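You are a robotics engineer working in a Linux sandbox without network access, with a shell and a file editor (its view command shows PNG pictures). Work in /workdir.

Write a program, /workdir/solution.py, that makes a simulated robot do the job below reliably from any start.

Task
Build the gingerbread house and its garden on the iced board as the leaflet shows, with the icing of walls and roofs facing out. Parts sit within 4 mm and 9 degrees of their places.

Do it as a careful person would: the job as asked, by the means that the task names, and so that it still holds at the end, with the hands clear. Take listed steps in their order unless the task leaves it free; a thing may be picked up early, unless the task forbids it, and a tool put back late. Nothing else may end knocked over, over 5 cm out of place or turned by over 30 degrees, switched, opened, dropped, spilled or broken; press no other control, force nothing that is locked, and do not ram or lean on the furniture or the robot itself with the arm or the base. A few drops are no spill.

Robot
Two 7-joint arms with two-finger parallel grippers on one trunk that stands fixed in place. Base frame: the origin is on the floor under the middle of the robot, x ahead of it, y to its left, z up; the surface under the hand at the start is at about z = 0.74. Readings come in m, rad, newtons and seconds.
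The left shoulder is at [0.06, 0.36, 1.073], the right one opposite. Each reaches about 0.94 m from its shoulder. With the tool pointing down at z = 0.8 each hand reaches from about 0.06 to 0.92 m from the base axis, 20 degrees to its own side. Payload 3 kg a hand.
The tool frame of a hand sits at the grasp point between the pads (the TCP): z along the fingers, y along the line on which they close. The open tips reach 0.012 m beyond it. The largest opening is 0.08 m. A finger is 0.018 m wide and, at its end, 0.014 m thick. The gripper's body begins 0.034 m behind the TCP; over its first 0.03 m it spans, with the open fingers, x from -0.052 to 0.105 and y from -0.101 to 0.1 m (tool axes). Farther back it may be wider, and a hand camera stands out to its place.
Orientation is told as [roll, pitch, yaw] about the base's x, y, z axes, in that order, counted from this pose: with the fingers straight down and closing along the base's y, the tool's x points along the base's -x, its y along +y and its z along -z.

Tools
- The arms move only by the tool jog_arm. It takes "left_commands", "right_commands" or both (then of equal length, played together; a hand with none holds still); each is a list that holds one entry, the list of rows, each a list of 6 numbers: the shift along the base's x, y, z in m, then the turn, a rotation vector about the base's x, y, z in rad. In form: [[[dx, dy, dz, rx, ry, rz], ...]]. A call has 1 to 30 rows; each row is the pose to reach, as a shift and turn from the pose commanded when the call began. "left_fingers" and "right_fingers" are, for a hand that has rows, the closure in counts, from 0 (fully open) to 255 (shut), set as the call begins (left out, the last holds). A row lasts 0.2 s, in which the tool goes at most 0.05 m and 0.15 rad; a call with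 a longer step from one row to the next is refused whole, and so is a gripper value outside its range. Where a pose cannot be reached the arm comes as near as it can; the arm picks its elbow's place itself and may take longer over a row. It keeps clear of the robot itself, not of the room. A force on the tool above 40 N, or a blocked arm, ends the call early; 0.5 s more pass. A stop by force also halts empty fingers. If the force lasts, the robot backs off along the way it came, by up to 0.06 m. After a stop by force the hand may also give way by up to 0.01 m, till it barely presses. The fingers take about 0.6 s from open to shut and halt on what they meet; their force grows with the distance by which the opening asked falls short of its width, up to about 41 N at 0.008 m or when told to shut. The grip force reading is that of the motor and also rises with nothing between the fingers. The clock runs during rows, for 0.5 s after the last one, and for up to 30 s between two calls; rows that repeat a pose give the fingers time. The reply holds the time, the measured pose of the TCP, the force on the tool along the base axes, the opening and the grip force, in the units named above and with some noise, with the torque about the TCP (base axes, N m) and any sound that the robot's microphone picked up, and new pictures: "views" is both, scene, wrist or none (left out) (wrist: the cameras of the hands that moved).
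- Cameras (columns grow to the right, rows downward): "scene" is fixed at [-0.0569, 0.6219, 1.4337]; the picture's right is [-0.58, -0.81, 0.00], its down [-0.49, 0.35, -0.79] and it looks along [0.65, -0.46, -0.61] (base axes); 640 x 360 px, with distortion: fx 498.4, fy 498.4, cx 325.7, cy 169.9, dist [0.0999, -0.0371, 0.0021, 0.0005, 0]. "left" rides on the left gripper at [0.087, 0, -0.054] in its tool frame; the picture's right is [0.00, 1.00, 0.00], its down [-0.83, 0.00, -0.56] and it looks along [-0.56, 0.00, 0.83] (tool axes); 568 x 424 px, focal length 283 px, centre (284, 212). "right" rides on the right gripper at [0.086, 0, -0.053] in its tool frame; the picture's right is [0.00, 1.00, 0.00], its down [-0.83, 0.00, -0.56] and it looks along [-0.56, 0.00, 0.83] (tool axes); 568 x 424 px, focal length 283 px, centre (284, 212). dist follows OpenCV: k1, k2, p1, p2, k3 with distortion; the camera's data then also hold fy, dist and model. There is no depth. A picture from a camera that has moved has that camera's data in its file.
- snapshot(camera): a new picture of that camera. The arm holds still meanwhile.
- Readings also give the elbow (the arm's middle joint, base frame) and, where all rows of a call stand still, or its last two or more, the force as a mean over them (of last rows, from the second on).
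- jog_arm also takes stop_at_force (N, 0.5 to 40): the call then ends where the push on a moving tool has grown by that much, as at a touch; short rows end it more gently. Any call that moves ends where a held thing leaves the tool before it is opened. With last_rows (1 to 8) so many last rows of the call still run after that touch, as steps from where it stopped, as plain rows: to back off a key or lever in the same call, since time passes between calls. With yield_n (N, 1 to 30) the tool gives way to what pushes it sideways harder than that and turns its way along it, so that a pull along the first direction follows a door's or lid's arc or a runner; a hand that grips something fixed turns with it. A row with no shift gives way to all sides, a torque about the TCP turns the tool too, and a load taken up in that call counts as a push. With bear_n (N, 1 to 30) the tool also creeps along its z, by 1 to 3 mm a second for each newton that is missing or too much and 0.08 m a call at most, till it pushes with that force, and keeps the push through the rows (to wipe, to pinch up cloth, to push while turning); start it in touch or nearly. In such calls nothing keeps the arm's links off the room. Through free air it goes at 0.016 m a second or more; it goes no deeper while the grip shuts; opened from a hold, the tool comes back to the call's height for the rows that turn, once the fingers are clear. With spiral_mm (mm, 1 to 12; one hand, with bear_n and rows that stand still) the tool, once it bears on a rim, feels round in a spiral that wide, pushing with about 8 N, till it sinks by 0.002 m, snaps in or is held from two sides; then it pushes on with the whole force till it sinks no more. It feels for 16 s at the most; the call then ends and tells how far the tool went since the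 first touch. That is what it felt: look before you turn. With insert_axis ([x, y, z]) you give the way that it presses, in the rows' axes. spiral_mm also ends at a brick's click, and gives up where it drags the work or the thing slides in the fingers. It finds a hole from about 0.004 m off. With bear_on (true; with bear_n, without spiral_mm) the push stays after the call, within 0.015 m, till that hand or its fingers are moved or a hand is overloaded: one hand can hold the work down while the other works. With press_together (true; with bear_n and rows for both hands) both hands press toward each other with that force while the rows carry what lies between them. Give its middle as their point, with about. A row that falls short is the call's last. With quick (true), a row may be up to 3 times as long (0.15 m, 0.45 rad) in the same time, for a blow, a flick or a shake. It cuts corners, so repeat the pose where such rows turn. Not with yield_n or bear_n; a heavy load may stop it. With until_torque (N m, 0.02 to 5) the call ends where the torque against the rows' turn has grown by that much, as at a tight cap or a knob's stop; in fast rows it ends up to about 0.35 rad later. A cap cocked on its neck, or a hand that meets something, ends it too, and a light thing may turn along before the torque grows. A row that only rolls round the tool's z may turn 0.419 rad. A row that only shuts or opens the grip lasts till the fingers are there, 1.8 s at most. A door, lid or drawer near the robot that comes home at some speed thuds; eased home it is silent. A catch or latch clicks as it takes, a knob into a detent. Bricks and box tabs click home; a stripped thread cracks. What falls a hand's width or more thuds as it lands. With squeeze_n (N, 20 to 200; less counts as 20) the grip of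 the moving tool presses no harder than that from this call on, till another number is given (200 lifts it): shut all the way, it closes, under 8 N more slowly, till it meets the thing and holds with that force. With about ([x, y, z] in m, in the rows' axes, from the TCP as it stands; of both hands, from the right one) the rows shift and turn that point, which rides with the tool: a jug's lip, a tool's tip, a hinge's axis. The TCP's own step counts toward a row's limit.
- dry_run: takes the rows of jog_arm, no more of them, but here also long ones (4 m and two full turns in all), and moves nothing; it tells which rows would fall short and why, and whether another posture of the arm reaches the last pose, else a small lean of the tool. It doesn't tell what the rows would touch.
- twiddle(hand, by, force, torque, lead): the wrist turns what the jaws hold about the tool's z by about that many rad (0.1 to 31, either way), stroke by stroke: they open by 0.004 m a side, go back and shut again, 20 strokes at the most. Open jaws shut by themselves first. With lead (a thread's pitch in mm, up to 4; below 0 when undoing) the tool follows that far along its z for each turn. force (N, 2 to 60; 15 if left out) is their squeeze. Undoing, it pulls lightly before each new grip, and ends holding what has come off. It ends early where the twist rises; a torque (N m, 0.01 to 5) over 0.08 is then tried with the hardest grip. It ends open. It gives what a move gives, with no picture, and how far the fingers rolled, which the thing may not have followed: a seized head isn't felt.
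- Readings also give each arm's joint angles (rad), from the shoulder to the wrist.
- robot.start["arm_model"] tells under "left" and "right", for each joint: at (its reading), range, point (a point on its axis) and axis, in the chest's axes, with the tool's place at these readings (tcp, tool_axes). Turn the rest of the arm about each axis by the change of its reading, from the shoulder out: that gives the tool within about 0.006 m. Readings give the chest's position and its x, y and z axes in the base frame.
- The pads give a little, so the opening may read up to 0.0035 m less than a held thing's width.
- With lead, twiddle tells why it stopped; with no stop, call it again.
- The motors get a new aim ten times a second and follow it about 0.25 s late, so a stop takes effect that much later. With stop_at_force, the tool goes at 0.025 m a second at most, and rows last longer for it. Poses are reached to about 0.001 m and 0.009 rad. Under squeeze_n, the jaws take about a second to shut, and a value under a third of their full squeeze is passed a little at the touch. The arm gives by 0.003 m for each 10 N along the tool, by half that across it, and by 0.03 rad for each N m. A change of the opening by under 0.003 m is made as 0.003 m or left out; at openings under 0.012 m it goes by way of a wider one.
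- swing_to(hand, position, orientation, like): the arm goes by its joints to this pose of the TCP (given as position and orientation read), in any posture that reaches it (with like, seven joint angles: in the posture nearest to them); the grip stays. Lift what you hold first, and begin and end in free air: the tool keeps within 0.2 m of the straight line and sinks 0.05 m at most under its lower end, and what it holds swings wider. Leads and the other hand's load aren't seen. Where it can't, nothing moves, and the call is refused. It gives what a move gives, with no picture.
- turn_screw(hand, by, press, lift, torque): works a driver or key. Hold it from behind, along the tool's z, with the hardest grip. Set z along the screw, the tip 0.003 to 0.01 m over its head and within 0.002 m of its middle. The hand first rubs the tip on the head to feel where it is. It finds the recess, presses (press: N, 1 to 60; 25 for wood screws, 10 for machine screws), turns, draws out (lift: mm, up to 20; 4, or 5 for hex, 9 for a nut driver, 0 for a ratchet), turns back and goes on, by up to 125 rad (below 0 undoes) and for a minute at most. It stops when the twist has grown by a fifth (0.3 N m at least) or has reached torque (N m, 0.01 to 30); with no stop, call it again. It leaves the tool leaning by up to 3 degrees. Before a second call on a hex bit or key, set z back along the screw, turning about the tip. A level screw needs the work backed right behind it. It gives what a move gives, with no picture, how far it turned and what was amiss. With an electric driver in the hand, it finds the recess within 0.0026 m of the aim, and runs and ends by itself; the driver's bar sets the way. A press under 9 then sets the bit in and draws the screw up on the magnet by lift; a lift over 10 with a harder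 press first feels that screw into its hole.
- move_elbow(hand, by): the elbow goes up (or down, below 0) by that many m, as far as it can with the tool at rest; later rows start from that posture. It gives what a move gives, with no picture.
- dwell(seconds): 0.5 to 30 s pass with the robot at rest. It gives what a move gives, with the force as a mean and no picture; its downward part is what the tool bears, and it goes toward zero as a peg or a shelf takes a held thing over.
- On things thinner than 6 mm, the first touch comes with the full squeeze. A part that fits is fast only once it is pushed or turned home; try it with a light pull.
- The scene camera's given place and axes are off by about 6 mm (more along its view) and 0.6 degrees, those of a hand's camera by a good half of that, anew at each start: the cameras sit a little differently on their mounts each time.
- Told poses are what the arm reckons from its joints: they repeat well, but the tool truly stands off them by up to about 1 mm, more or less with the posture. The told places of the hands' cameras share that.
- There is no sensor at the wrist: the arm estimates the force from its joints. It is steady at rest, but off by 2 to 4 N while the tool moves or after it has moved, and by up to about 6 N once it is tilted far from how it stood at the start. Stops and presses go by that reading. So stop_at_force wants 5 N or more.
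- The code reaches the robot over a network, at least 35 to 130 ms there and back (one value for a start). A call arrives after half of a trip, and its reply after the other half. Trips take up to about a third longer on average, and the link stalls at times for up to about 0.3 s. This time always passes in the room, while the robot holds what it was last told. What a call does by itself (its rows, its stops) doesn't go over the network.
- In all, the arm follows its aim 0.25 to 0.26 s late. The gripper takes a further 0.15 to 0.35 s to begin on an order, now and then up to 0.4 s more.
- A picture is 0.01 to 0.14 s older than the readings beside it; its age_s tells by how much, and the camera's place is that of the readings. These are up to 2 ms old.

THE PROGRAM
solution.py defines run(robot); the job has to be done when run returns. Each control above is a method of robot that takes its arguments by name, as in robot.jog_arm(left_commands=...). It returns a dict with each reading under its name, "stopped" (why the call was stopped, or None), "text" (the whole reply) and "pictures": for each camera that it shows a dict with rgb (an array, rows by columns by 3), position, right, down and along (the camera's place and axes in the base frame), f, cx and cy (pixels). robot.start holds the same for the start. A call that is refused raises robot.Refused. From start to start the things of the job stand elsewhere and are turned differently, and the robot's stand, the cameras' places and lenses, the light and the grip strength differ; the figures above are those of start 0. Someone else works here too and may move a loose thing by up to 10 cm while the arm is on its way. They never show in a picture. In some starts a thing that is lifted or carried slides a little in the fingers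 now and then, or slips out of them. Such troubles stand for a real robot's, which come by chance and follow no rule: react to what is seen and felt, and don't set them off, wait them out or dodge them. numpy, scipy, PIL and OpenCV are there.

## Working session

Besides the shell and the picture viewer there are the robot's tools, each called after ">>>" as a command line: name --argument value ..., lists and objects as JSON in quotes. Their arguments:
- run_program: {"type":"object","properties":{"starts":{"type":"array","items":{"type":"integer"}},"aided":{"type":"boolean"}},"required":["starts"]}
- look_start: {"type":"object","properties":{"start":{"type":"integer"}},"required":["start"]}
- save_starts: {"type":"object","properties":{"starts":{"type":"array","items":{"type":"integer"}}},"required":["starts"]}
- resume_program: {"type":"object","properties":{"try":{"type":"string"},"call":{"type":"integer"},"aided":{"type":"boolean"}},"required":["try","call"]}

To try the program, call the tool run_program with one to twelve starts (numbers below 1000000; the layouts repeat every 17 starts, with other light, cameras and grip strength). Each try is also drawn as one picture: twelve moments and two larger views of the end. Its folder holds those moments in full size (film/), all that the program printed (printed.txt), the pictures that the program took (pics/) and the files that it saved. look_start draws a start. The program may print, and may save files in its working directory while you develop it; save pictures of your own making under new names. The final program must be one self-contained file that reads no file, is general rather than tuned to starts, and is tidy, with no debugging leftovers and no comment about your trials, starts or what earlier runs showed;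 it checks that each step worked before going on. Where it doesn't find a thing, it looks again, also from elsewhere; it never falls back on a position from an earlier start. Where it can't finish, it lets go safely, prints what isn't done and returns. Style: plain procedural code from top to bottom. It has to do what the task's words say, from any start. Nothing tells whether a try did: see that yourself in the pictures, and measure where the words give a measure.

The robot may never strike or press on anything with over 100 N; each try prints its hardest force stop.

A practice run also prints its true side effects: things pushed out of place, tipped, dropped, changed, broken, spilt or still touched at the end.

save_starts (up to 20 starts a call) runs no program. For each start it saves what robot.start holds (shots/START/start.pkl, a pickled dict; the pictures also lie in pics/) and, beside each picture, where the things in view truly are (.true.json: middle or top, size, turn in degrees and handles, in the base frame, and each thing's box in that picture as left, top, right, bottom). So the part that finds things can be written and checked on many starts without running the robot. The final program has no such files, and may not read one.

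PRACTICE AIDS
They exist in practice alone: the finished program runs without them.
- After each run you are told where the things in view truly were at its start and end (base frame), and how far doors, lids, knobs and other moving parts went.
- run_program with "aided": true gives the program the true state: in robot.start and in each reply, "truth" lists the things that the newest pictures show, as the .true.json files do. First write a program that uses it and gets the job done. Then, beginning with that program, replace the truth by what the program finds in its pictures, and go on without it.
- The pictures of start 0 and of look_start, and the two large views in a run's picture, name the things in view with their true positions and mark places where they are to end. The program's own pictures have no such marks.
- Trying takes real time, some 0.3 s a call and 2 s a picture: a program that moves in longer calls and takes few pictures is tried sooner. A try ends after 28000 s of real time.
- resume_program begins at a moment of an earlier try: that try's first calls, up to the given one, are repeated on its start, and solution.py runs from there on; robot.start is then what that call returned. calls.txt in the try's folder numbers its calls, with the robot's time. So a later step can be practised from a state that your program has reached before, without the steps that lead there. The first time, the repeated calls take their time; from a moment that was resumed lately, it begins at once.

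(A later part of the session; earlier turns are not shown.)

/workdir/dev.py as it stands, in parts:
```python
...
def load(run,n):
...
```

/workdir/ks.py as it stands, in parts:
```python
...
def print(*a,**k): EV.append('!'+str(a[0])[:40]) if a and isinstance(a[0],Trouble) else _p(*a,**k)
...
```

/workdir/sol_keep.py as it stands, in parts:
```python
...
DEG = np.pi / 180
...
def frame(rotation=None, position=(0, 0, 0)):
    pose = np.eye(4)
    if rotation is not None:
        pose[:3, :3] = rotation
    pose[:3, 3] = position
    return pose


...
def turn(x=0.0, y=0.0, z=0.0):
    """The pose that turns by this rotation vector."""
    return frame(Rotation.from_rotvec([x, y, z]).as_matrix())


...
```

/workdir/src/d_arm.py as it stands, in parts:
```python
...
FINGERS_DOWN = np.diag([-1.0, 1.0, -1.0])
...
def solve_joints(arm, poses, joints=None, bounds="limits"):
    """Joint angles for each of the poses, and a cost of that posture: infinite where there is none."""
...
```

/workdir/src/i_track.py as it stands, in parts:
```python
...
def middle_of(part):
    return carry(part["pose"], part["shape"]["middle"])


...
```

```bash
cd /workdir; cat src/g_plan.py
```

```text
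# ---------------------------------------------------------------------------------------------------
# Choosing grips. A grip is the tool's pose in the part's frame. A stop is a pose of the part in which
# it is taken up or let go. A hold is a hand with a grip, at a stop.
# ---------------------------------------------------------------------------------------------------

STAND_OFF = 55 * MM               # how far back along the fingers a hand waits and looks before it grips
SPARE = 12 * MM                   # how much wider than the part the fingers open to take it
RELEASE = 7 * MM                  # and to let it go
SNUG = 5 * MM                     # but no more than this with one finger in a hole
HOVER = 20 * MM                   # how far a carried part stays above the height from which it goes straight down
AWKWARD = 6                       # the cost from which a part is rather set down and taken anew
PAD = np.stack(np.meshgrid(np.linspace(-8, 8, 7), 0, np.linspace(-5, 10, 7)), -1).reshape(-1, 3) * MM


def tool_frames(closing):
    """The tool's rotations that close along this line, one for each way of coming at it."""
    first = unit(np.cross(closing, (0, 1, 0) if abs(closing[1]) < 0.9 else (1, 0, 0)))
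    for angle in np.arange(0, 360, 15) * DEG:
        z = np.cos(angle) * first + np.sin(angle) * np.cross(closing, first)
        for y in (closing, -closing):
            yield np.c_[np.cross(y, z), y, z]


def face_grips(shape):
    """Grips on a plate's two faces, with their widths and costs."""
    solid = shape["solids"][0]
    for rotation in tool_frames(np.array([0.0, 1.0, 0.0])):
        local = (shape["skin"] - shape["middle"]) @ rotation
        for side in np.arange(-7, 8) * 9 * MM:
            strip = local[np.abs(local[:, 0] - side) < 6 * MM, 2]
            for depth in (2, 7, 13, 20) if len(strip) else ():
                grip = frame(rotation, shape["middle"] + rotation @ (side, 0, strip.min() + depth * MM))
                cover = np.mean(outline_distance(solid, carry(grip, PAD)) < 0)
                if cover > 0.4:
                    yield grip, 6 * MM, 1.5 * (1 - cover) ** 2 + 0.025 * max(13 - depth, 0) + 25 * abs(grip[0, 3])


def overhang(shape, grip, width):
    """How far the shape juts out under the fingers' ends. A slanting finger that meets it there tips it over."""
    local = carry(inverse(grip), shape["edges"][:, :3])
    return np.abs(local[(np.abs(local[:, 0]) < 9 * MM) & (local[:, 2] < 12 * MM), 1]).max(initial=width / 2) - width / 2


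def pinch_grips(shape):
    """Grips on the shape's pinches, with their widths and costs."""
    for a, b in np.array(shape["pinches"]) * MM:
        on_rim, width = abs(a[1]) < MM and shape["box"][1, 1] < 4 * MM, np.linalg.norm(b - a)
        for rotation in tool_frames(unit(b - a)):
            depths = [(0, 3), (0, -1), (0, -4.5)] + [(0, -3)] * ("pointed" in shape) + [(-5, -5), (5, -5)] * (not on_rim)
            if on_rim and abs(rotation[1, 2]) > 0.6:
                slant = rotation[1, 0] * np.sign(rotation[1, 2])
                lowest = 10.5 * abs(rotation[1, 2]) + 9 * abs(slant)
                side = -np.sign(slant) * (7.2 if abs(slant) > 0.6 else 6 if abs(slant) > 0.1 else 0)
                depths.append((side, (2.1 - lowest - side * slant) / abs(rotation[1, 2])))
            for side, depth in depths:
                grip = frame(rotation, (a + b) / 2 + rotation @ (side, 0, depth) * MM)
                lever = np.linalg.norm(np.cross((a + b) / 2 - shape["middle"], rotation[:, 1]))
                cost = 0.8 * on_rim + 0.07 * (3 - depth) + 0.05 * abs(side) + (60 if is_round(shape) else 6) * lever
                if "pointed" in shape:
                    cost += 0.4 * (depth < -4) + 8 * abs(rotation[1, 0] * rotation[1, 2]) * overhang(shape, grip, width) / MM
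                yield grip, width, cost


def pad_inset(points):
    """How far points in the tool's frame lie inside the outline of the pads."""
    return np.minimum(9 * MM - np.abs(points[:, 0]), 8.25 * MM - np.abs(points[:, 2] - 2.5 * MM))


def only_pads_touch(shape, grip, width):
    """Whether the hand can come into this grip, and touches the shape there with its pads only.

    The links behind the pads press much harder. So a soft shape has to be widest where the pads lie on it."""
    local = carry(inverse(grip), shape["skin"])
    between = local[(np.abs(local[:, 0]) < 14 * MM) & (local[:, 2] < 13 * MM), 1]
    if "soft" in shape and (np.abs(between) > width / 2 + 0.2 * MM).any():
        return False
    own, deeper = gather(-1, [(shape["skin"], 0)]), grip @ shift(z=1.2 * MM + shape.get("icing", 0))
    return (boxes_clearance(own, deeper, hand_boxes(width + 2 * MM), MM) > 0.25 * MM
            and boxes_clearance(own, grip @ shift(z=-12 * MM), hand_boxes(width + SPARE), 2 * MM) > MM)


def free_opening(shape, grip, width, spare):
    """How wide the fingers open around a grip: by that spare, unless the back of one would meet the part."""
    own = gather(-1, [(shape["skin"], 0)])
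    wide, snug = [boxes_clearance(own, grip, hand_boxes(width + each), MM) for each in (spare, SNUG)]
    return min(width + (SNUG if wide < snug - 0.3 * MM else spare), FULL_OPENING)


def grips_of(shape):
    """All grips in which the shape sits squarely between the pads."""
    if "grips" not in shape:
        options = list(pinch_grips(shape)) + (list(face_grips(shape)) if shape["plate"] else [])
        shape["grips"] = [SimpleNamespace(grip=grip, width=width, cost=cost)
                          for grip, width, cost in options if only_pads_touch(shape, grip, width)]
    return shape["grips"]


def make_stop(rest, rise, spare, cost=0, up=UP, drag=(0, 0, 0), fall=0, lean=0):
    """A stop. A part may be let go a little over the pose in which it comes to rest, and leaning."""
    return SimpleNamespace(pose=shifted(rest, fall * UP) @ turn(x=lean), rest=rest, rise=rise, up=up,
                           lift=(rise + HOVER) * up, spare=spare, cost=cost, drag=drag)


def source_stops(job, part):
    """The poses in which the resting part can be taken. An upright plate may be tipped a little by the fingers."""
    pose, shape = part["pose"], part["shape"]
    rise = max([10 * MM] + [each["rise"] for each in STEPS if each["kind"] == part["kind"]
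                            and np.linalg.norm((job.board["pose"] @ each["pose"] - pose)[:2, 3]) < 0.03])
    if is_round(shape):
        pose = pose @ turn(z=np.arctan2(-pose[2, 0], pose[2, 1]))
        return [make_stop(pose @ twin, rise, SPARE) for twin in shape["twins"]]
    if not (shape["plate"] and pose[2, 2] > 0.93 and pose[2, 3] < job.table + BOARD_HEIGHT - 4 * MM):
        return [make_stop(pose, rise, SPARE)]
    lean = np.arctan2(pose[2, 1], pose[2, 2])
    stops = []
    for angle in np.array([0, -5, 5, -9, 9]) * DEG:
        tipped, change = pose @ turn(x=angle - lean), abs(angle - lean)
        spare = SPARE + 2 * change * shape["box"][1, 2]
        stops.append(make_stop(tipped, rise, spare, 0.1 * abs(angle) / DEG + 0.02 * change / DEG, tipped[:3, 2]))
    return stops


def dragged_stops(job, part, around):
    """The poses to which a closing finger can slide a part that lies free, and in which it is then taken."""
    shape, stops = part["shape"], []
    lines = np.unique(np.round([unit(np.subtract(b, a)) for a, b in shape["pinches"]], 3), axis=0)
    for stop in source_stops(job, part) if not is_racked(job, part) else ():
        for line in [line for line in lines @ stop.pose[:3, :3].T if abs(line[2]) < 0.1]:
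            for length in np.array([-24, -12, 12, 24]) * MM:
                drag = length * unit(line * (1, 1, 0))
                pose = shifted(stop.pose, drag)
                if boxes_clearance(around, shifted(pose, 2 * MM * UP), shape["box"][None]) > 1 * MM:
                    stops.append(make_stop(pose, stop.rise, SPARE + 2 * abs(length), 50 * abs(length), drag=drag))
    return stops


def goal_stops(shape, goal, rise):
    """The poses in which the part may be let go at its goal. A gumdrop may fall the last bit into its hole."""
    falls = (0, 2.5 * MM, 5 * MM) if is_round(shape) else (0,)
    return [make_stop(goal @ twin, rise - fall, RELEASE, 100 * fall + (k > 0 and shape["plate"]), fall=fall)
            for k, twin in enumerate(shape["twins"]) for fall in falls]


def table_spots(job, count):
    """Random places on the table, to both sides of the board."""
    spots = job.random.uniform((-0.14, 0.18, -BOARD_HEIGHT), (0.05, 0.45, -BOARD_HEIGHT), (count, 3))
    spots[::2, 1] *= -1
    return carry(job.board["pose"], spots)


def half_foot(shape):
    return shape["corners"][shape["corners"][:, 2] < 8 * MM, 0].max()


def groove_stops(shape, grooves, around, cost):
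    """Free places where a plate can stand in a groove. A groove is a pose on its floor, and its ends along x."""
    foot, poses = half_foot(shape), []
    for pose, (low, high) in grooves:
        count = np.ceil((high - low - 2 * foot) / 0.03 - 0.01).astype(int) + 1 if high - low > 2 * foot - 0.1 * MM else 0
        poses += [pose @ shift(x=along) @ facing for along in np.linspace(low + foot, high - foot, count)
                  for facing in (np.eye(4), ABOUT_FACE)]
    body = shape["box"][None] + ((0, 0, 10 * MM), (0, 0, 0))
    return [make_stop(pose, SLOT_DEPTH, RELEASE, cost) for pose in poses
            if boxes_clearance(without_floor(around), pose, body) > 1.5 * MM]


def slot_stops(job, part, around):
    """The board's free slots in which a plate can stand for a moment, within reach of both hands."""
    slots = [(job.board["pose"] @ step["pose"], half_foot(SHAPES[step["kind"]]) * np.array([-1, 1]))
             for step in STEPS if SHAPES[step["kind"]]["plate"] and not step["rests_on"]]
    return groove_stops(part["shape"], slots, around, 2) if part["shape"]["plate"] else []


def table_stops(job, shape, around):
    """Free places on the table where the shape can lie.

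    A gumdrop that was taken lying can't be turned quite upright there. It is let go leaning, and rights itself."""
    poses = np.array([shift(*spot) @ turn(z=job.random.uniform(-np.pi, np.pi)) @ rest @ shift(*-shape["middle"])
                      for rest in shape["rests"] for spot in table_spots(job, 120)])
    poses[:, 2, 3] += job.table - lowest_corner(shape, poses)
    costs = [crowding(around, pose, shape) for pose in poses]
    releases = [(0, 0)] + [(3.2 * MM, lean * DEG) for lean in (-20, 20) if is_round(shape)]
    return [make_stop(poses[k], 0, RELEASE, costs[k] + 400 * fall, fall=fall, lean=lean)
            for k in np.argsort(costs)[:40 * len(shape["rests"])] if costs[k] < 0.75 for fall, lean in releases]


def waiting_stops(job, part, around):
    """Free places off the board where the part can wait: in the racks for a plate, else on the table."""
    if not part["shape"]["plate"]:
        return table_stops(job, part["shape"], around)
    racks = [(rack["pose"] @ shift(z=RACK_FLOOR), rack["shape"]["box"][:, 0] + (5 * MM, -5 * MM))
             for rack in job.fixtures[2:]]
    return groove_stops(part["shape"], racks, around, 0)


def other_stops(job, part):
    """The places where the part can wait, but for the one where it is."""
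    return [stop for stop in waiting_stops(job, part, surroundings(job, [part]))
            if (np.array(gap_between(stop.rest, part["pose"])) > (0.03, 0.5)).any()]


def crowding(around, pose, shape):
    """From 0, for a shape in the open, to 1, for one that touches something."""
    return 1 - boxes_clearance(without_floor(around), pose, shape["box"][None], 60 * MM) / (60 * MM)


def without_floor(around):
    return SimpleNamespace(**{**vars(around), "table": -1})


def room_taken(job, hold, shape):
    """Points with margins that mark the room which a hold needs for its hand, its arm and its part."""
    arm, stop = job.arms[hold.hand], hold.stop
    tool = stop.pose @ hold.grip
    tools = np.array([tool, shifted(tool, stop.lift), tool @ shift(z=-STAND_OFF)])
    balls = link_balls(arm, solve_joints(arm, tools, np.tile(hold.joints, (3, 1)))[0])
    groups = [group for pose in tools for group in hand_points(pose, hold.width + stop.spare)]
    return groups + [(carry(shifted(stop.pose, stop.lift), shape["skin"]), 15 * MM), (balls.reshape(-1, 3), LINK_RADIUS)]


def near(around, point, radius):
    keep = np.linalg.norm(around.points - point, axis=1) < radius + around.margins
    keep[0] = True
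    return SimpleNamespace(points=around.points[keep], margins=around.margins[keep], table=around.table, slabs=around.slabs)


def stop_clearance(around, tool, width, stop):
    """The hand's clearance where it takes or leaves a part: on its way in and out, and while it lifts the part."""
    wide, shut = hand_boxes(width + stop.spare), hand_boxes(width)
    tests = [(tool @ shift(z=-back), wide) for back in (0, 12 * MM, 30 * MM, STAND_OFF)]
    tests += [(tool, hand_boxes(width + spare)) for spare in np.arange(SPARE, stop.spare - SPARE, 2 * SPARE)]
    tests += [(shifted(tool, stop.lift * share), shut) for share in (0.25, 0.6, 1)]
    least = np.inf
    for pose, boxes in tests:
        least = min(least, boxes_clearance(around, pose, boxes, 8 * MM))
        if least < -MM:
            break
    return least


def holds_at(job, hand, grips, stops, around, needed=0.6 * MM):
    """For each of the grips that serves at one of the stops, the best such hold, under the grip's number."""
    if not grips or not stops:
        return {}
    tools = (np.array([stop.pose for stop in stops])[:, None] @ np.array([each.grip for each in grips])).reshape(-1, 4, 4)
    at, number = np.divmod(np.arange(len(tools)), len(grips))
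    corners = placed_points(tools, box_corners(hand_boxes(0)))
    askew = np.linalg.norm(np.cross(np.array([stop.drag for stop in stops])[at], tools[:, :3, 1]), axis=1)
    opening = np.array([each.width for each in grips])[number] + np.array([stop.spare for stop in stops])[at]
    keep = np.flatnonzero((tools[:, 2, 2] < 0.1) & (corners[..., 2] > floor_height(job, corners) + needed).all(1)
                          & (askew < 2 * MM) & (opening < FULL_OPENING + SPARE / 2))
    cost, joints = np.full(len(tools), np.inf), np.zeros((len(tools), 7))
    joints[keep], strain = solve_joints(job.arms[hand], tools[keep])
    cost[keep] = np.array([stop.cost for stop in stops])[at[keep]] + 0.6 * strain + 0.7 * (1 + tools[keep, 2, 2])
    for moved in (tools @ shift(z=-STAND_OFF), shifted(tools, np.array([stop.lift for stop in stops])[at])):
        keep = np.flatnonzero(np.isfinite(cost))
        cost[keep] += 0.1 * solve_joints(job.arms[hand], moved[keep], joints[keep])[1]
    cost += setbacks_at(job, hand, tools, 15 * MM)
    zones = [near(around, stop.pose[:3, 3], 0.35) for stop in stops]
    balls = link_balls(job.arms[hand], joints)
    holds, tried = {}, np.zeros(len(grips), int)
    for k in np.argsort(cost)[:np.isfinite(cost).sum()]:
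        g, stop = number[k], stops[at[k]]
        if g in holds and (cost[k] + grips[g].cost > holds[g].cost or tried[g] > 4):
            continue
        gap = stop_clearance(zones[at[k]], tools[k], grips[g].width, stop)
        if gap > needed and links_clearance(zones[at[k]], balls[k]) > 5 * MM:
            tried[g] += 1
            total = cost[k] + grips[g].cost + 1.5 * (1 - gap / (8 * MM)) ** 3 + 1.5 * max(1 - gap / (2.5 * MM), 0)
            if g not in holds or total < holds[g].cost:
                holds[g] = SimpleNamespace(hand=hand, grip=grips[g].grip, width=grips[g].width, cost=total, stop=stop,
                                           joints=joints[k], gap=gap)
    return holds


def all_holds(job, grips, stops, around):
    return [hold for hand in HANDS for hold in holds_at(job, hand, grips, stops, around).values()]


def first_holds(job, part, around):
    """The holds in which the resting part can be taken, but for those that have failed time and again."""
    def usable(stops):
        return [hold for hold in all_holds(job, grips_of(part["shape"]), stops, around)
                if setbacks_at(job, hold.hand, (hold.stop.pose @ hold.grip)[None], 15 * MM) < 3]

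    return usable(source_stops(job, part)) or usable(dragged_stops(job, part, around))


def hands_fit_together(giver, taker):
    """Whether both hands have room on the part, also while the one comes and the other goes."""
    if giver.grip[:3, 2] @ taker.grip[:3, 2] > 0.6:
        return False
    for still, moving in ((giver, taker), (taker, giver)):
        around = gather(-1, hand_points(still.grip, still.width + SPARE))
        boxes = hand_boxes(moving.width + SPARE)
        for back, needed in ((0, 3 * MM), (0.02, 3 * MM), (STAND_OFF, HANDS_APART + 3 * MM)):
            if boxes_clearance(around, moving.grip @ shift(z=-back), boxes, needed) < needed:
                return False
    return True


def find_meeting(job, part, giver, taker, around):
    """A pose of the part, low over a free place, at which it can pass from one hold to the other."""
    if not hands_fit_together(giver, taker):
        return None
    shape, count = part["shape"], 6000
    poses = np.tile(np.eye(4), (count, 1, 1))
    poses[:, :3, :3] = Rotation.from_quat(job.random.normal(size=(count, 4))).as_matrix()
    spots = carry(job.board["pose"], job.random.uniform((-0.11, -0.32, 0.04), (0, 0.32, 0.24), (count, 3)))
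    poses = shifted(poses, spots) @ shift(*-shape["middle"])
    fingers = {hold.hand: (poses @ hold.grip)[:, :3, 2] for hold in (giver, taker)}
    left, right = fingers["left"], fingers["right"]
    keep = (np.maximum(left[:, 2], right[:, 2]) < 0.25) & (left[:, 1] < right[:, 1])
    poses, spots = poses[keep], spots[keep]
    standing = around.points[around.points[:, 2] > job.table + BOARD_HEIGHT + 4 * MM][::20]
    crowd = np.exp(-np.sum((spots[:, None, :2] - standing[:, :2]) ** 2, 2) / 0.07 ** 2).max(1, initial=0)
    cost, balls = 4 * (spots[:, 2] - job.table) + crowd, {}
    for hold in (giver, taker):
        joints, strain = solve_joints(job.arms[hold.hand], poses @ hold.grip)
        cost += strain + 0.3 * (1 + fingers[hold.hand][keep, 2])
        cost += 0.3 * solve_joints(job.arms[hold.hand], poses @ hold.grip @ shift(z=-STAND_OFF), joints)[1]
        balls[hold.hand] = link_balls(job.arms[hold.hand], joints)
    for k in np.argsort(cost)[:min(np.isfinite(cost).sum(), 60)]:
        gaps = [boxes_clearance(around, poses[k], shape["box"][None])]
        for hold, other in ((giver, taker), (taker, giver)):
            tool = poses[k] @ hold.grip
            arm = gather(job.table, [(balls[other.hand][k], LINK_RADIUS + 20 * MM)])
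            for zone in (around, arm):
                gaps += [boxes_clearance(zone, tool @ shift(z=-back), hand_boxes(FULL_OPENING)) for back in (0, STAND_OFF)]
                gaps.append(links_clearance(zone, balls[hold.hand][k]))
        if min(gaps) > 20 * MM:
            return poses[k]
    return None


def varied(holds, count):
    """For each hand, that many of its cheapest holds. Those that differ clearly from cheaper ones come first."""
    kept = []
    for hand in HANDS:
        unlike, alike = [], []
        for hold in sorted((hold for hold in holds if hold.hand == hand), key=lambda each: each.cost):
            twin = any((np.abs(other.grip - hold.grip)[:3] < (0.3, 0.3, 0.3, 14 * MM)).all() for other in unlike[:count])
            (alike if twin else unlike).append(hold)
        kept += (unlike + alike)[:count]
    return kept


def carrying(job, starts, stops, around, needed=0.6 * MM):
    """The cheapest plan in which one of the holds takes the part to one of the stops, or None."""
    plans = []
    for hand in HANDS:
        own = [hold for hold in starts if hold.hand == hand]
        for number, last in holds_at(job, hand, own, stops, around, needed).items():
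            plans.append(SimpleNamespace(first=own[number], last=last, cost=last.cost))
    return min(plans, key=lambda plan: plan.cost, default=None)


def by_way_of_a_rest(job, part, starts, ends, rests, around, most=np.inf, needed=2 * MM):
    """The cheapest plan that sets the part down where a last hold can take it up at less than that cost, or None."""
    plans = []
    for stop in rests:
        plan = carrying(job, starts, [stop], around)
        again = plan and carrying(job, ends, source_stops(job, dict(part, pose=stop.rest)), around, needed)
        if again and again.cost < most:
            plans.append((plan.cost + again.cost, plan))
    return min(plans, key=lambda pair: pair[0])[1] if plans else None


def by_passing(job, part, starts, ends, around):
    """The cheapest plan that passes the part from one of the first holds to one of the last, or None."""
    pairs = sorted(((a, b) for a in starts for b in ends if a.hand != b.hand), key=lambda pair: pair[0].cost + pair[1].cost)
    for giver, taker in pairs:
        meeting = find_meeting(job, part, giver, taker, around)
        if meeting is not None:
            return SimpleNamespace(first=giver, last=None, taker=taker, meeting=meeting)
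    return None


def by_passing_twice(job, part, starts, ends, around):
    """A plan that passes the part to a hold from which it can be passed back to one of the last holds, or None."""
    for hand in HANDS:
        givers, takers = [[hold for hold in holds if hold.hand == hand][:12] for holds in (starts, ends)]
        between = [SimpleNamespace(hand=OTHER[hand], **vars(each)) for each in grips_of(part["shape"])]
        for middle in varied(between, 200) if givers and takers else ():
            if (any(hands_fit_together(giver, middle) for giver in givers)
                    and by_passing(job, part, [middle], takers, around)):
                plan = by_passing(job, part, givers, [middle], around)
                if plan:
                    return plan
    return None


def find_plan(job, part, stops, without=()):
    """The next leg of the part's way to one of the stops: a first hold, and a last hold or a meeting of the hands."""
    around = surroundings(job, [part, *without])
    grips = grips_of(part["shape"])
    starts = [SimpleNamespace(hand=hand, grip=inverse(job.in_hand[hand]), width=job.width[hand], cost=0)
              for hand in HANDS if job.held[hand] is part]
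    needed = -0.5 * MM if starts else 0.6 * MM
    starts = starts or first_holds(job, part, around)
    direct = carrying(job, starts, stops, around, needed)
    if not starts or not stops or (direct and direct.cost < AWKWARD):
        return direct
    ends = varied(all_holds(job, grips, stops, around), 40)
    starts, rests = varied(starts, 25), waiting_stops(job, part, around) + slot_stops(job, part, around)
    return (by_way_of_a_rest(job, part, starts, ends, rests, around, direct.cost - 1 if direct else np.inf) or direct
            or by_passing(job, part, starts, ends, around) or by_passing_twice(job, part, starts, ends, around))


def turning_plan(job, part):
    """A plan that lays a plate down anew, turned so that it can be passed to a hand that stands it in a rack, or None."""
    shape, around = part["shape"], surroundings(job, [part])
    if not shape["plate"]:
        return None
    grips, rests = grips_of(shape), table_stops(job, shape, around)
    takers = varied(all_holds(job, grips, waiting_stops(job, part, around), around), 40)
    givers = [hold for hold in all_holds(job, grips, rests, around) if by_passing(job, part, [hold], takers, around)]
    return by_way_of_a_rest(job, part, varied(first_holds(job, part, around), 25), givers, rests, around, needed=0.6 * MM)


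def clearing_plan(job, part, stops, spare):
    """Where spare parts are in the part's way: one of them, and a plan that sets it aside. Else None twice.

    A neighbour that is not in the way itself may hem in one that is. It is set aside only once."""
    places = np.array([middle_of(part)] + [stop.pose[:3, 3] for stop in stops[:1]])
    others = sorted(((np.linalg.norm(places - middle_of(other), axis=1).min(), k) for k, other in enumerate(spare)
                     if other is not part))
    others = [spare[k] for distance, k in others[:5] if distance < 0.25]
    for count in range(1, len(others) + 1):
        plan = find_plan(job, part, stops, others[:count])
        if plan is None:
            continue
        room = [group for hold in (plan.first, plan.last) if hasattr(hold, "stop")
                for group in room_taken(job, hold, part["shape"])]
        room = gather(-1, room)
        gaps = [boxes_clearance(room, other["pose"], other["shape"]["box"][None]) for other in others[:count]]
        for other in [others[k] for k in np.argsort(gaps, kind="stable") if gaps[k] < 10 * MM or "aside" not in others[k]]:
            aside = [stop for stop in other_stops(job, other)
                     if boxes_clearance(room, stop.pose, other["shape"]["box"][None]) > 10 * MM]
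            plan = find_plan(job, other, aside)
            if plan:
                other["aside"] = True
                return other, plan
    return None, None
```

```bash
cd /workdir; cat src/z_main.py; cat dev.py; ls runs/045_start189 | head -60; tail -30 runs/045_start189/log.txt | cut -c1-220
```

```text
# ---------------------------------------------------------------------------------------------------
# The job
# ---------------------------------------------------------------------------------------------------

LEGS = 14                         # how many moves are spent on a step before it is put off, and again after that


class Stuck(Trouble):
    """No move toward a step was found."""


def new_job(robot):
    """All that the program knows, at the start."""
    def each_hand(make):
        return {hand: make(hand) for hand in HANDS}

    start = robot.start
    job = SimpleNamespace(robot=robot, reading=start, random=np.random.default_rng(1), table=0.74,
                          board=None, leaflet=None, fixtures=[], overview=[], doubts=[], watching=None,
                          parts=[dict(kind=step["kind"], shape=SHAPES[step["kind"]], pose=None) for step in STEPS],
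                          held=dict.fromkeys(HANDS), in_hand={}, width={}, sag={},
                          setbacks=each_hand(lambda hand: []), arms=each_hand(lambda hand: read_arm(start, hand)),
                          mount=dict.fromkeys(HANDS, np.eye(4)), offset=dict.fromkeys(HANDS, np.zeros(3)),
                          bias=dict.fromkeys(HANDS, np.zeros(3)), balance=dict.fromkeys(HANDS, (1, 1, 1)))
    job.aim = each_hand(lambda hand: tool_pose(job, hand))
    job.lens = each_hand(lambda hand: inverse(job.aim[hand]) @ make_view(start["pictures"][hand])["told"])
    return job


def goal_on_supports(job, step):
    """The step's goal, shifted toward where the parts that it rests on truly stand."""
    goal = job.board["pose"] @ step["pose"]
    mouth = goal[:3, 3] + step["rise"] * UP / 2
    offsets = [np.zeros(3)]
    for support in [each for each in STEPS if each["name"] in step["rests_on"]]:
        part = part_in_place(job, support)
        meant = nearest_twin(part["shape"], part["pose"], job.board["pose"] @ support["pose"])
        offsets += [carry(part["pose"] @ inverse(meant), mouth) - mouth] * 2
    return shifted(goal, np.mean(offsets, 0) * (1, 1, 0))


def done_steps(job):
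    """The parts that are in place on all that they need, by the names of their steps."""
    done = {}
    for step in STEPS:
        part = part_in_place(job, step)
        if part and step["needs"] <= set(done):
            done[step["name"]] = part
    return done


def ready_steps(job):
    """The steps that are not done, but could be."""
    done = set(done_steps(job))
    return [step for step in STEPS if step["name"] not in done and step["needs"] <= done]


def is_stray(job, part):
    """Whether a spare part is on the board, but not with its foot next to a place that is ready for it."""
    places = [nearest_twin(part["shape"], part["pose"], job.board["pose"] @ step["pose"])
              for step in ready_steps(job) if step["kind"] == part["kind"]]
    return (floor_height(job, middle_of(part)) > job.table
            and all(gap_between(part["pose"], place)[0] > 8 * MM for place in places))


def spare_parts(job):
    return [part for part in resting_parts(job) if not among(part, done_steps(job).values())]


def next_move(job, step):
    """The part to move for this step, and its stops. What lies astray on the board is cleared off first."""
    goal, spare = goal_on_supports(job, step), spare_parts(job)
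    held = [part for part in job.held.values() if part]
    strays = sorted((part for part in spare if is_stray(job, part)), key=lambda part: -middle_of(part)[2])
    fitting = sorted((part for part in spare if part["kind"] == step["kind"]),
                     key=lambda part: (part.get("cornered", 0), np.linalg.norm(middle_of(part) - goal[:3, 3])))
    if not held + strays + fitting:
        raise Stuck(f"no {step['kind']} was found")
    part = (held + strays + fitting)[0]
    if part["kind"] == step["kind"] and all(stray is part for stray in strays):
        return part, goal_stops(part["shape"], goal, step["rise"])
    return part, waiting_stops(job, part, surroundings(job, [part]))


def make_room(job, part, stops):
    """Where no way leads to the stops: sets a neighbour aside, or brings the part out to a better place."""
    other, plan = clearing_plan(job, part, stops, spare_parts(job))
    if plan:
        return carry_out(job, other, plan)
    if all_holds(job, grips_of(part["shape"]), stops, surroundings(job, [part])):
        plan = find_plan(job, part, other_stops(job, part)) or turning_plan(job, part)
        if plan:
            return carry_out(job, part, plan)
        part["cornered"] = part.get("cornered", 0) + 1
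        ways = [(rough_plan, carry_out), (pushing_plan, push)]
        for planner, mover in ways if part["cornered"] % 3 else ways[::-1]:
            plan = planner(job, part)
            if plan:
                return mover(job, part, plan) and look_after(job, part, True)
    look_after(job, part, False)
    raise Stuck(f"no way was found to move the {part['kind']}")


def carry_out(job, part, plan):
    """Moves the part by the plan, and gives whether that went well. If something may have moved, it looks again."""
    try:
        move_part(job, part, plan)
    except Trouble as trouble:
        print(trouble)
        holders = [hand for hand in HANDS if job.held[hand]]
        if not (isinstance(trouble, Blocked) or holders and sees_load(job, holders[0])):
            empty_hands(job)
            look_after(job, part, bool(holders) or isinstance(trouble, Dropped))
        return False
    return True


def work_on(job, step):
    """One move toward the step."""
    holding = any(job.held.values())
    if missing_parts(job) and not holding:
        find_parts(job, [job.board["pose"][:3, 3]])
    part, stops = next_move(job, step)
    plan = find_plan(job, part, stops) or holding and find_plan(job, part, other_stops(job, part))
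    if plan:
        carry_out(job, part, plan)
    elif holding:
        empty_hands(job)
        look_after(job, part, True)
    else:
        make_room(job, part, stops)


def empty_hands(job):
    for hand in HANDS:
        if job.held[hand]:
            set_down(job, hand)


def clear_hands(job):
    for hand in HANDS + HANDS[:1]:
        park(job, hand)


def build(job):
    """Works through the leaflet's steps in their order, and goes back to any that has come undone.

    A step that will not work is put off till the others have made room."""
    legs = dict.fromkeys([step["name"] for step in STEPS], 0)
    looked_over = False
    while True:
        steps = [step for most in (LEGS, 2 * LEGS) for step in ready_steps(job) if legs[step["name"]] < most]
        try:
            if job.doubts:
                find_parts(job, [job.doubts.pop(0)])
            elif steps:
                legs[steps[0]["name"]] += 1
                looked_over = False
                work_on(job, steps[0])
            elif looked_over:
                return
            else:
                looked_over = True
                looks = (-80, 35), (-25, 35), (10, 70)
                glance_over(job, look_around(job, job.board["pose"][:3, 3] + 0.03 * UP, looks, 0.26), 0.4)
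        except Trouble as trouble:
            print(trouble)
            if isinstance(trouble, Stuck):
                legs[steps[0]["name"]] += 4


def run(robot):
    job = new_job(robot)
    for stages in ((survey, build), (empty_hands,), (clear_hands,)):
        try:
            for stage in stages:
                stage(job)
        except Trouble as trouble:
            print(trouble)
    undone = [step["name"] for step in STEPS if not (job.board and step["name"] in done_steps(job))]
    print("Not done: " + ", ".join(undone) if undone else "The house and its garden are built.")
import glob,pickle,time,json
for f in sorted(glob.glob('/workdir/src/*.py')): exec(compile(open(f).read(),f,'exec'))
np.set_printoptions(suppress=True,linewidth=170,precision=3)
def mk(pic,bal=np.ones(3),M=np.eye(4)): return with_known(make_view(pic,bal),[])
def ld(f): return pickle.load(open(f,'rb'))
def truthpose(t):
    n=t['name'].replace('gingerbread ','');c=np.array(t['centre']);y=t['yaw']*DEG
    if n=='roof': return n,shift(c[0],c[1],0.743)@turn(z=y+90*DEG)@turn(x=-90*DEG)@shift(z=-0.031)
    if n=='gumdrop': return 'red gumdrop',shift(c[0],c[1],0.74)
    return n,shift(c[0],c[1],t['foot_top_z'][0])@turn(z=y)
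def overlay(v,items,k=3,crop=None,creases=False,pad=25):
    im=cv2.resize(np.clip(v['image'],0,255).astype(np.uint8),None,fx=k,fy=k,interpolation=cv2.INTER_CUBIC);al=[]
    for sh,T in items:
        e=visible_edges(sh,T,v,creases);px=project(v,carry(T,e['rows'][:,:3]));al.append(px)
        for p,o in zip(px,e['outline']): cv2.circle(im,tuple(np.round((p+0.5)*k-0.5).astype(int)),0 if k<3 else 1,(0,255,255) if o else (255,255,0),-1)
    if crop and sum(map(len,al)):
        al=np.vstack(al);a=np.maximum(al.min(0)-pad,0).astype(int)*k;b=(al.max(0)+pad).astype(int)*k;im=im[a[1]:b[1],a[0]:b[0]]
    return im[::-1,::-1]
def sheet(ims,name,W=1700):
    rows=[];cur=[];w=0
    for im in ims:
        if cur and w+im.shape[1]>W: rows.append(cur);cur=[];w=0
        cur.append(im);w+=im.shape[1]
    rows.append(cur);out=np.zeros((sum(max(i.shape[0] for i in r) for r in rows),max(sum(i.shape[1] for i in r) for r in rows),3),np.uint8);y=0
    for r in rows:
        x=0
        for im in r: out[y:y+im.shape[0],x:x+im.shape[1]]=im;x+=im.shape[1]
        y+=max(i.shape[0] for i in r)
    cv2.imwrite(f'/workdir/pics/{name}.png',out[...,::-1])
ML=from_twist(np.array([2.1,-1.8,3.9,-1.4,1.2,-0.6])/1000);MR=from_twist(np.array([1.1,-4.9,6.4,-3.7,2.4,1.3])/1000)
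def v9(n,h):
    d=ld(f'runs/009_start59/{n}.pkl');return mk(d['pic'],[1/1.06,1,1/.965] if h=='l' else [1,1,1],ML if h=='l' else MR),d
def tool(r,h): return frame(Rotation.from_euler('xyz',r[h+'_orientation']).as_matrix()@np.diag([-1.,1,-1]),r[h+'_position'])
def truths(s):
    out=[]
    for f in glob.glob(f'/workdir/shots/{s%17}/pics/*.true.json'):
        for t in json.load(open(f))['things']:
            if not any(t['name']==o['name'] and t['centre']==o['centre'] for o in out): out.append(t)
    return out
def survey(s):
    d=ld(sorted(glob.glob(f'/workdir/runs/*_start{s}/survey.pkl'))[-1])
    full=lambda v: dict(v,**{k:x for k,x in make_view(v['picture'],d['balance'][v['hand']]).items() if k in('image','maps')})
    job=SimpleNamespace(robot=None,reading=d['reading'],table=d['board'][2,3]-BOARD_HEIGHT,board=dict(shape=BOARD,pose=d['board']),parts=[],held=dict.fromkeys(HANDS),in_hand={},random=np.random.default_rng(1),arms=d['arms'],mount=d['mount'],balance=d['balance'],lens=d['lens'])
    job.bias={h:np.zeros(3) for h in HANDS};job.offset=dict(job.bias);job.fixtures=[job.board];job.aim={h:tool_pose(job,h) for h in HANDS}
    return job,[full(v) for v in d['close']],[full(v) for v in d['views']]
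def img(v,k=1): return cv2.resize(np.clip(v['image'],0,255).astype(np.uint8)[::-1,::-1],None,fx=k,fy=k,interpolation=cv2.INTER_AREA)
def scene(s):
    job,c,v=survey(s);F=ld(f'found{s}.pkl');job.fixtures.append(dict(shape=LEAFLET,pose=F[-1][1],margin=3*MM))
    job.parts=[dict(kind=k,shape=SHAPES[k],pose=settled(job,SHAPES[k],T)) for k,T in F[:-1]];job.fixtures+=racks_under(job,job.parts)
    job.setbacks={h:[] for h in HANDS};job.stands=[];job.width={}
    return job
def desc(h,base=None):
    T=(h.stop.pose if base is None else base)@h.grip
    return f"{h.hand[0]} w{h.width*1000:.0f} p{(h.grip[:3,3]*1000).round().astype(int)} z{T[:3,2].round(2)} c{h.cost:.1f}"+(f" g{h.gap*1000:.1f} s{h.stop.cost:.1f}" if hasattr(h,'gap') else '')
def upto(s,n):
    job=scene(s)
    for i,st in enumerate(STEPS):
        goal=job.board['pose']@st['pose']
        part=min([p for p in job.parts if p['kind']==st['kind'] and 'done' not in p],key=lambda p:np.linalg.norm((p['pose']-goal)[:3,3]-(0,np.sign(st['pose'][1,3]),0)))
        if part['shape']['plate']: job.stands.append(shift(*part['pose'][:2,3],job.table+RACK_FLOOR)@turn(z=np.arctan2(part['pose'][1,0],part['pose'][0,0])))
        if i==n: return job,part,st,goal
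        part['pose']=goal;part['done']=1
def load(run,n):
    f=sorted(glob.glob(f'/workdir/runs/{run}/d{n:04d}_*.pkl' if isinstance(n,int) else f'/workdir/runs/{run}/d{n}*.pkl'))[0];d=ld(f)
    job=SimpleNamespace(robot=None,random=np.random.default_rng(1),watching=None,overview=[],doubts=[],**{k:d[k] for k in('reading','table','in_hand','width','mount','balance','lens','arms','aim','setbacks')})
    for h in HANDS: job.arms[h].setdefault('ranges',np.array(ld('/workdir/shots/0/start.pkl')['arm_model'][h]['range']))
    for k in('offset','bias','sag'): setattr(job,k,d.get(k,{h:np.zeros(3) for h in HANDS}))
    job.parts=[dict(kind=k,shape=SHAPES[k],pose=T) for k,T in d['parts']];job.held={h:job.parts[i[0]] if i else None for h,i in d['held'].items()}
    job.board=dict(shape=BOARD,pose=d['board']);job.leaflet=dict(shape=LEAFLET,pose=d['leaflet'],margin=3*MM);job.fixtures=[job.leaflet,job.board]
    for T,b in d['racks']: job.fixtures.append(dict(shape=rack_shape(b[0,0]/MM,b[1,0]/MM),pose=T))
    vs=[]
    for v in d['views']:
        p=dict(v['picture'],rgb=cv2.imdecode(v['picture']['rgb'],1)[...,::-1]);m=make_view(p,job.balance[v['hand']]);vs.append(dict(v,picture=p,image=m['image'],maps=m['maps']))
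    return job,vs,d
def tw(T): t=to_twist(T);return f"{(t[:3]*1000).round(1)}{np.degrees(t[3:]).round(1)}"
def rel(a,b): return f"{((a[:3,3]-b[:3,3])*1000).round(1)}{np.degrees(rotation_vector(a@inverse(b))).round(1)}"
def fixstops(st):
    for s in st:
        if not hasattr(s,'drag'): s.drag=(0,0,0)
        if not hasattr(s,'rest'): s.rest=s.pose
    return st
calls.txt
d0070_calib.pkl
d0070_plan.pkl
d0070_table.pkl
d0077_grip.pkl
d0088_held.pkl
d0091_held.pkl
d0095_held.pkl
d0100_placed.pkl
d0100_plan.pkl
d0107_grip.pkl
d0118_held.pkl
d0121_held.pkl
d0124_held.pkl
d0129_placed.pkl
d0129_plan.pkl
d0134_grip.pkl
d0146_held.pkl
d0150_held.pkl
d0154_held.pkl
d0159_placed.pkl
d0159_plan.pkl
d0168_grip.pkl
d0178_held.pkl
d0182_held.pkl
d0187_held.pkl
d0192_placed.pkl
d0192_plan.pkl
d0202_grip.pkl
d0222_held.pkl
d0226_held.pkl
d0229_held.pkl
d0232_held.pkl
d0256_placed.pkl
d0256_plan.pkl
d0262_grip.pkl
d0271_held.pkl
d0274_held.pkl
d0278_held.pkl
d0282_placed.pkl
d0282_plan.pkl
d0291_grip.pkl
d0301_held.pkl
d0304_held.pkl
d0308_held.pkl
d0312_placed.pkl
d0312_plan.pkl
d0319_grip.pkl
d0329_held.pkl
d0332_held.pkl
d0335_held.pkl
d0340_placed.pkl
d0340_plan.pkl
d0346_trouble.pkl
d0362_near.pkl
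d0362_plan.pkl
d0379_near.pkl
d0379_plan.pkl
d0379_trouble.pkl
d0396_near.pkl
[771 1620s] ROUGH chimney 7s None
[788 1692s]   NEAR [0.95 0.36 0.76] 0s missing [] 0
[788 1692s] TROUBLE no way was found to move the chimney s0.68 n449
[788 1692s] STEP chimney
[788 1692s] PLAN chimney 0s None
[788 1692s] PLAN chimney 0s None
[788 1692s] TURN chimney 0s None
[788 1692s] ROUGH chimney 7s None
[788 1692s] PUSH chimney 67s None
[805 1764s]   NEAR [0.95 0.36 0.76] 0s missing [] 0
[805 1764s] TROUBLE no way was found to move the chimney s0.69 n439
[828 1804s] END left wall [ 0.1  0.4 -0.1][-0.   0.1  0.1]
[828 1804s] END right wall [-0.   0.2 -0.1][-0.   0.1  0.1]
[828 1804s] END rear gable [ 0.2  0.3 -0.2][-0.   0.1  0.2]
[828 1804s] END front gable [0.1 0.4 0. ][-0.   0.1 -0.1]
[828 1804s] END door [0.1 0.7 0.1][-0.   0.1  0.1]
[828 1804s] END left roof [-0.1  0.4  0.2][ 1.4  0.1 -0. ]
[828 1804s] END right roof [ 0.2 -0.7  0.2][-0.   0.  -0.5]
[828 1804s] END ridge [ 0.8  1.1 -0.4][-0.   0.1 -0. ]
[828 1804s] END chimney [ 295.7  256.6 -130.4][-0.1  0.1 76.3]
[828 1804s] END tall fir foot [ 0.9 -0.  -0.1][-0.   0.1 -0.2]
[828 1804s] END short fir foot [ 0.2 -0.2 -0. ][-0.   0.1 -0. ]
[828 1804s] END tall fir tip [-0.6  0.9 -0.1][-0.   0.1  0.3]
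[828 1804s] END short fir tip [-0.4 -1.1 -0. ][-0.   0.1 -0.4]
[828 1804s] END left red gumdrop [ 0.  -0.1  0.1][-0.   0.1  0. ]
[828 1804s] END right red gumdrop [-0.3  0.2  0.1][-0.   0.1 -0. ]
[828 1804s] END left yellow gumdrop [-0.3  0.3  0.2][-0.   0.1 -0. ]
[828 1804s] END right yellow gumdrop [0.  0.1 0.2][-0.   0.1 -0. ]
[828 1804s] END left fence [ 0.2 -0.1  0.2][-0.   0.1 -0.1]
[828 1804s] END right fence [0.2 0.3 0.2][-0.   0.1 -0.1]
```

```bash
cd /workdir; export OMP_NUM_THREADS=1 OPENBLAS_NUM_THREADS=1; cat > t100.py <<'E'
from dev import *
job,vs,d=load('045_start189','0362_plan')
part=[p for p in job.parts if p['kind']=='chimney'][0]
print(part['pose'],part['shape']['box'],part['shape']['pinches'],part['shape']['middle'])
arm=job.arms['left'];print(arm['ranges'],arm['limits'],arm['points'],arm['at'])
m=middle_of(part)
for lim,name in ((arm['limits'].copy(),'limits'),):
  for el in (0.66,0.55,0.45,0.3):
    arm['limits']=lim.copy();arm['limits'][3,0]=el
    for tilt in (0,20,30,40,50,60,70,80):
        best=[]
        for hd in (0,90,180,270):
            R=(turn(y=-tilt*DEG)[:3,:3]@FINGERS_DOWN)@turn(z=hd*DEG)[:3,:3]
            xs=np.arange(0.8,1.1,0.005);T=np.array([frame(R,(x,m[1],0.765)) for x in xs])
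            j,c=solve_joints(arm,T);ok=np.isfinite(c)
            best.append(xs[ok].max() if ok.any() else 0)
        print(el,tilt,R[:,2],np.round(best,3))
E
timeout 500 python t100.py; grep -n "chimney" src/b_kit.py; grep -n "TRUE.*chim" runs/045_start189/log.txt | head
```

```text
[[-0.971 -0.238 -0.     0.955]
 [ 0.238 -0.971 -0.     0.357]
 [-0.    -0.     1.     0.739]
 [ 0.     0.     0.     1.   ]] [[-0.014 -0.012  0.   ]
 [ 0.014  0.012  0.04 ]] [((-13, 0, 10), (13, 0, 10)), ((-13, 0, 19), (13, 0, 19)), ((-13.7, 0, 36.5), (13.7, 0, 36.5)), ((0, -11, 19), (0, 11, 19)), ((0, -11.7, 36.5), (0, 11.7, 36.5)), ((0, 0, 0), (0, 0, 39.7))] [0.   0.   0.02]
[[-2.862  2.862]
 [-1.728  1.728]
 [-2.862  2.862]
 [ 0.105  3.037]
 [-2.862  2.862]
 [-0.576  3.124]
 [-3.648  2.077]] [[-2.762  2.762]
 [-1.628  1.628]
 [-2.762  2.762]
 [ 0.66   2.937]
 [-2.762  2.762]
 [ 0.2    3.024]
 [-3.548  1.977]] [[ 0.06   0.36   1.073]
 [ 0.06   0.36   1.073]
 [-0.026  0.376  1.377]
 [ 0.049  0.35   1.399]
 [ 0.395  0.241  1.248]
 [ 0.395  0.241  1.248]
 [ 0.479  0.216  1.141]] [ 0.18  -0.279  0.146  2.453  0.05   0.968  0.294]
0.66 0 [ 0.  0. -1.] [0.855 0.855 0.855 0.855]
0.66 20 [ 0.342  0.    -0.94 ] [0.915 0.915 0.915 0.915]
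0.66 30 [ 0.5    0.    -0.866] [0.935 0.935 0.935 0.935]
0.66 40 [ 0.643  0.    -0.766] [0.945 0.945 0.945 0.945]
0.66 50 [ 0.766  0.    -0.643] [0 0 0 0]
0.66 60 [ 0.866  0.    -0.5  ] [0 0 0 0]
0.66 70 [ 0.94   0.    -0.342] [0 0 0 0]
0.66 80 [ 0.985  0.    -0.174] [0.   0.   0.83 0.  ]
0.55 0 [ 0.  0. -1.] [0.86 0.86 0.86 0.86]
0.55 20 [ 0.342  0.    -0.94 ] [0.915 0.915 0.915 0.915]
0.55 30 [ 0.5    0.    -0.866] [0.935 0.935 0.935 0.935]
0.55 40 [ 0.643  0.    -0.766] [0.945 0.945 0.945 0.945]
0.55 50 [ 0.766  0.    -0.643] [0 0 0 0]
0.55 60 [ 0.866  0.    -0.5  ] [0 0 0 0]
0.55 70 [ 0.94   0.    -0.342] [0 0 0 0]
0.55 80 [ 0.985  0.    -0.174] [0.   0.   0.83 0.  ]
0.45 0 [ 0.  0. -1.] [0.86 0.86 0.86 0.86]
0.45 20 [ 0.342  0.    -0.94 ] [0.915 0.915 0.915 0.915]
0.45 30 [ 0.5    0.    -0.866] [0.935 0.935 0.935 0.935]
0.45 40 [ 0.643  0.    -0.766] [0.95 0.95 0.95 0.95]
0.45 50 [ 0.766  0.    -0.643] [0 0 0 0]
0.45 60 [ 0.866  0.    -0.5  ] [0 0 0 0]
0.45 70 [ 0.94   0.    -0.342] [0 0 0 0]
0.45 80 [ 0.985  0.    -0.174] [0.   0.   0.83 0.  ]
0.3 0 [ 0.  0. -1.] [0.86 0.86 0.86 0.86]
0.3 20 [ 0.342  0.    -0.94 ] [0.915 0.915 0.915 0.915]
0.3 30 [ 0.5    0.    -0.866] [0.935 0.935 0.935 0.935]
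0.3 40 [ 0.643  0.    -0.766] [0.95 0.95 0.95 0.95]
0.3 50 [ 0.766  0.    -0.643] [0 0 0 0]
0.3 60 [ 0.866  0.    -0.5  ] [0 0 0 0]
0.3 70 [ 0.94   0.    -0.342] [0 0 0 0]
0.3 80 [ 0.985  0.    -0.174] [0.   0.   0.83 0.  ]
91:def chimney():
92:    """The chimney is soft: a full squeeze would dent it."""
125:    "chimney": chimney(),
154:    step("chimney", "chimney", (HOUSE_X, 0, 108.3), 90, 15, ("ridge",), covers=("left roof", "right roof")),
```

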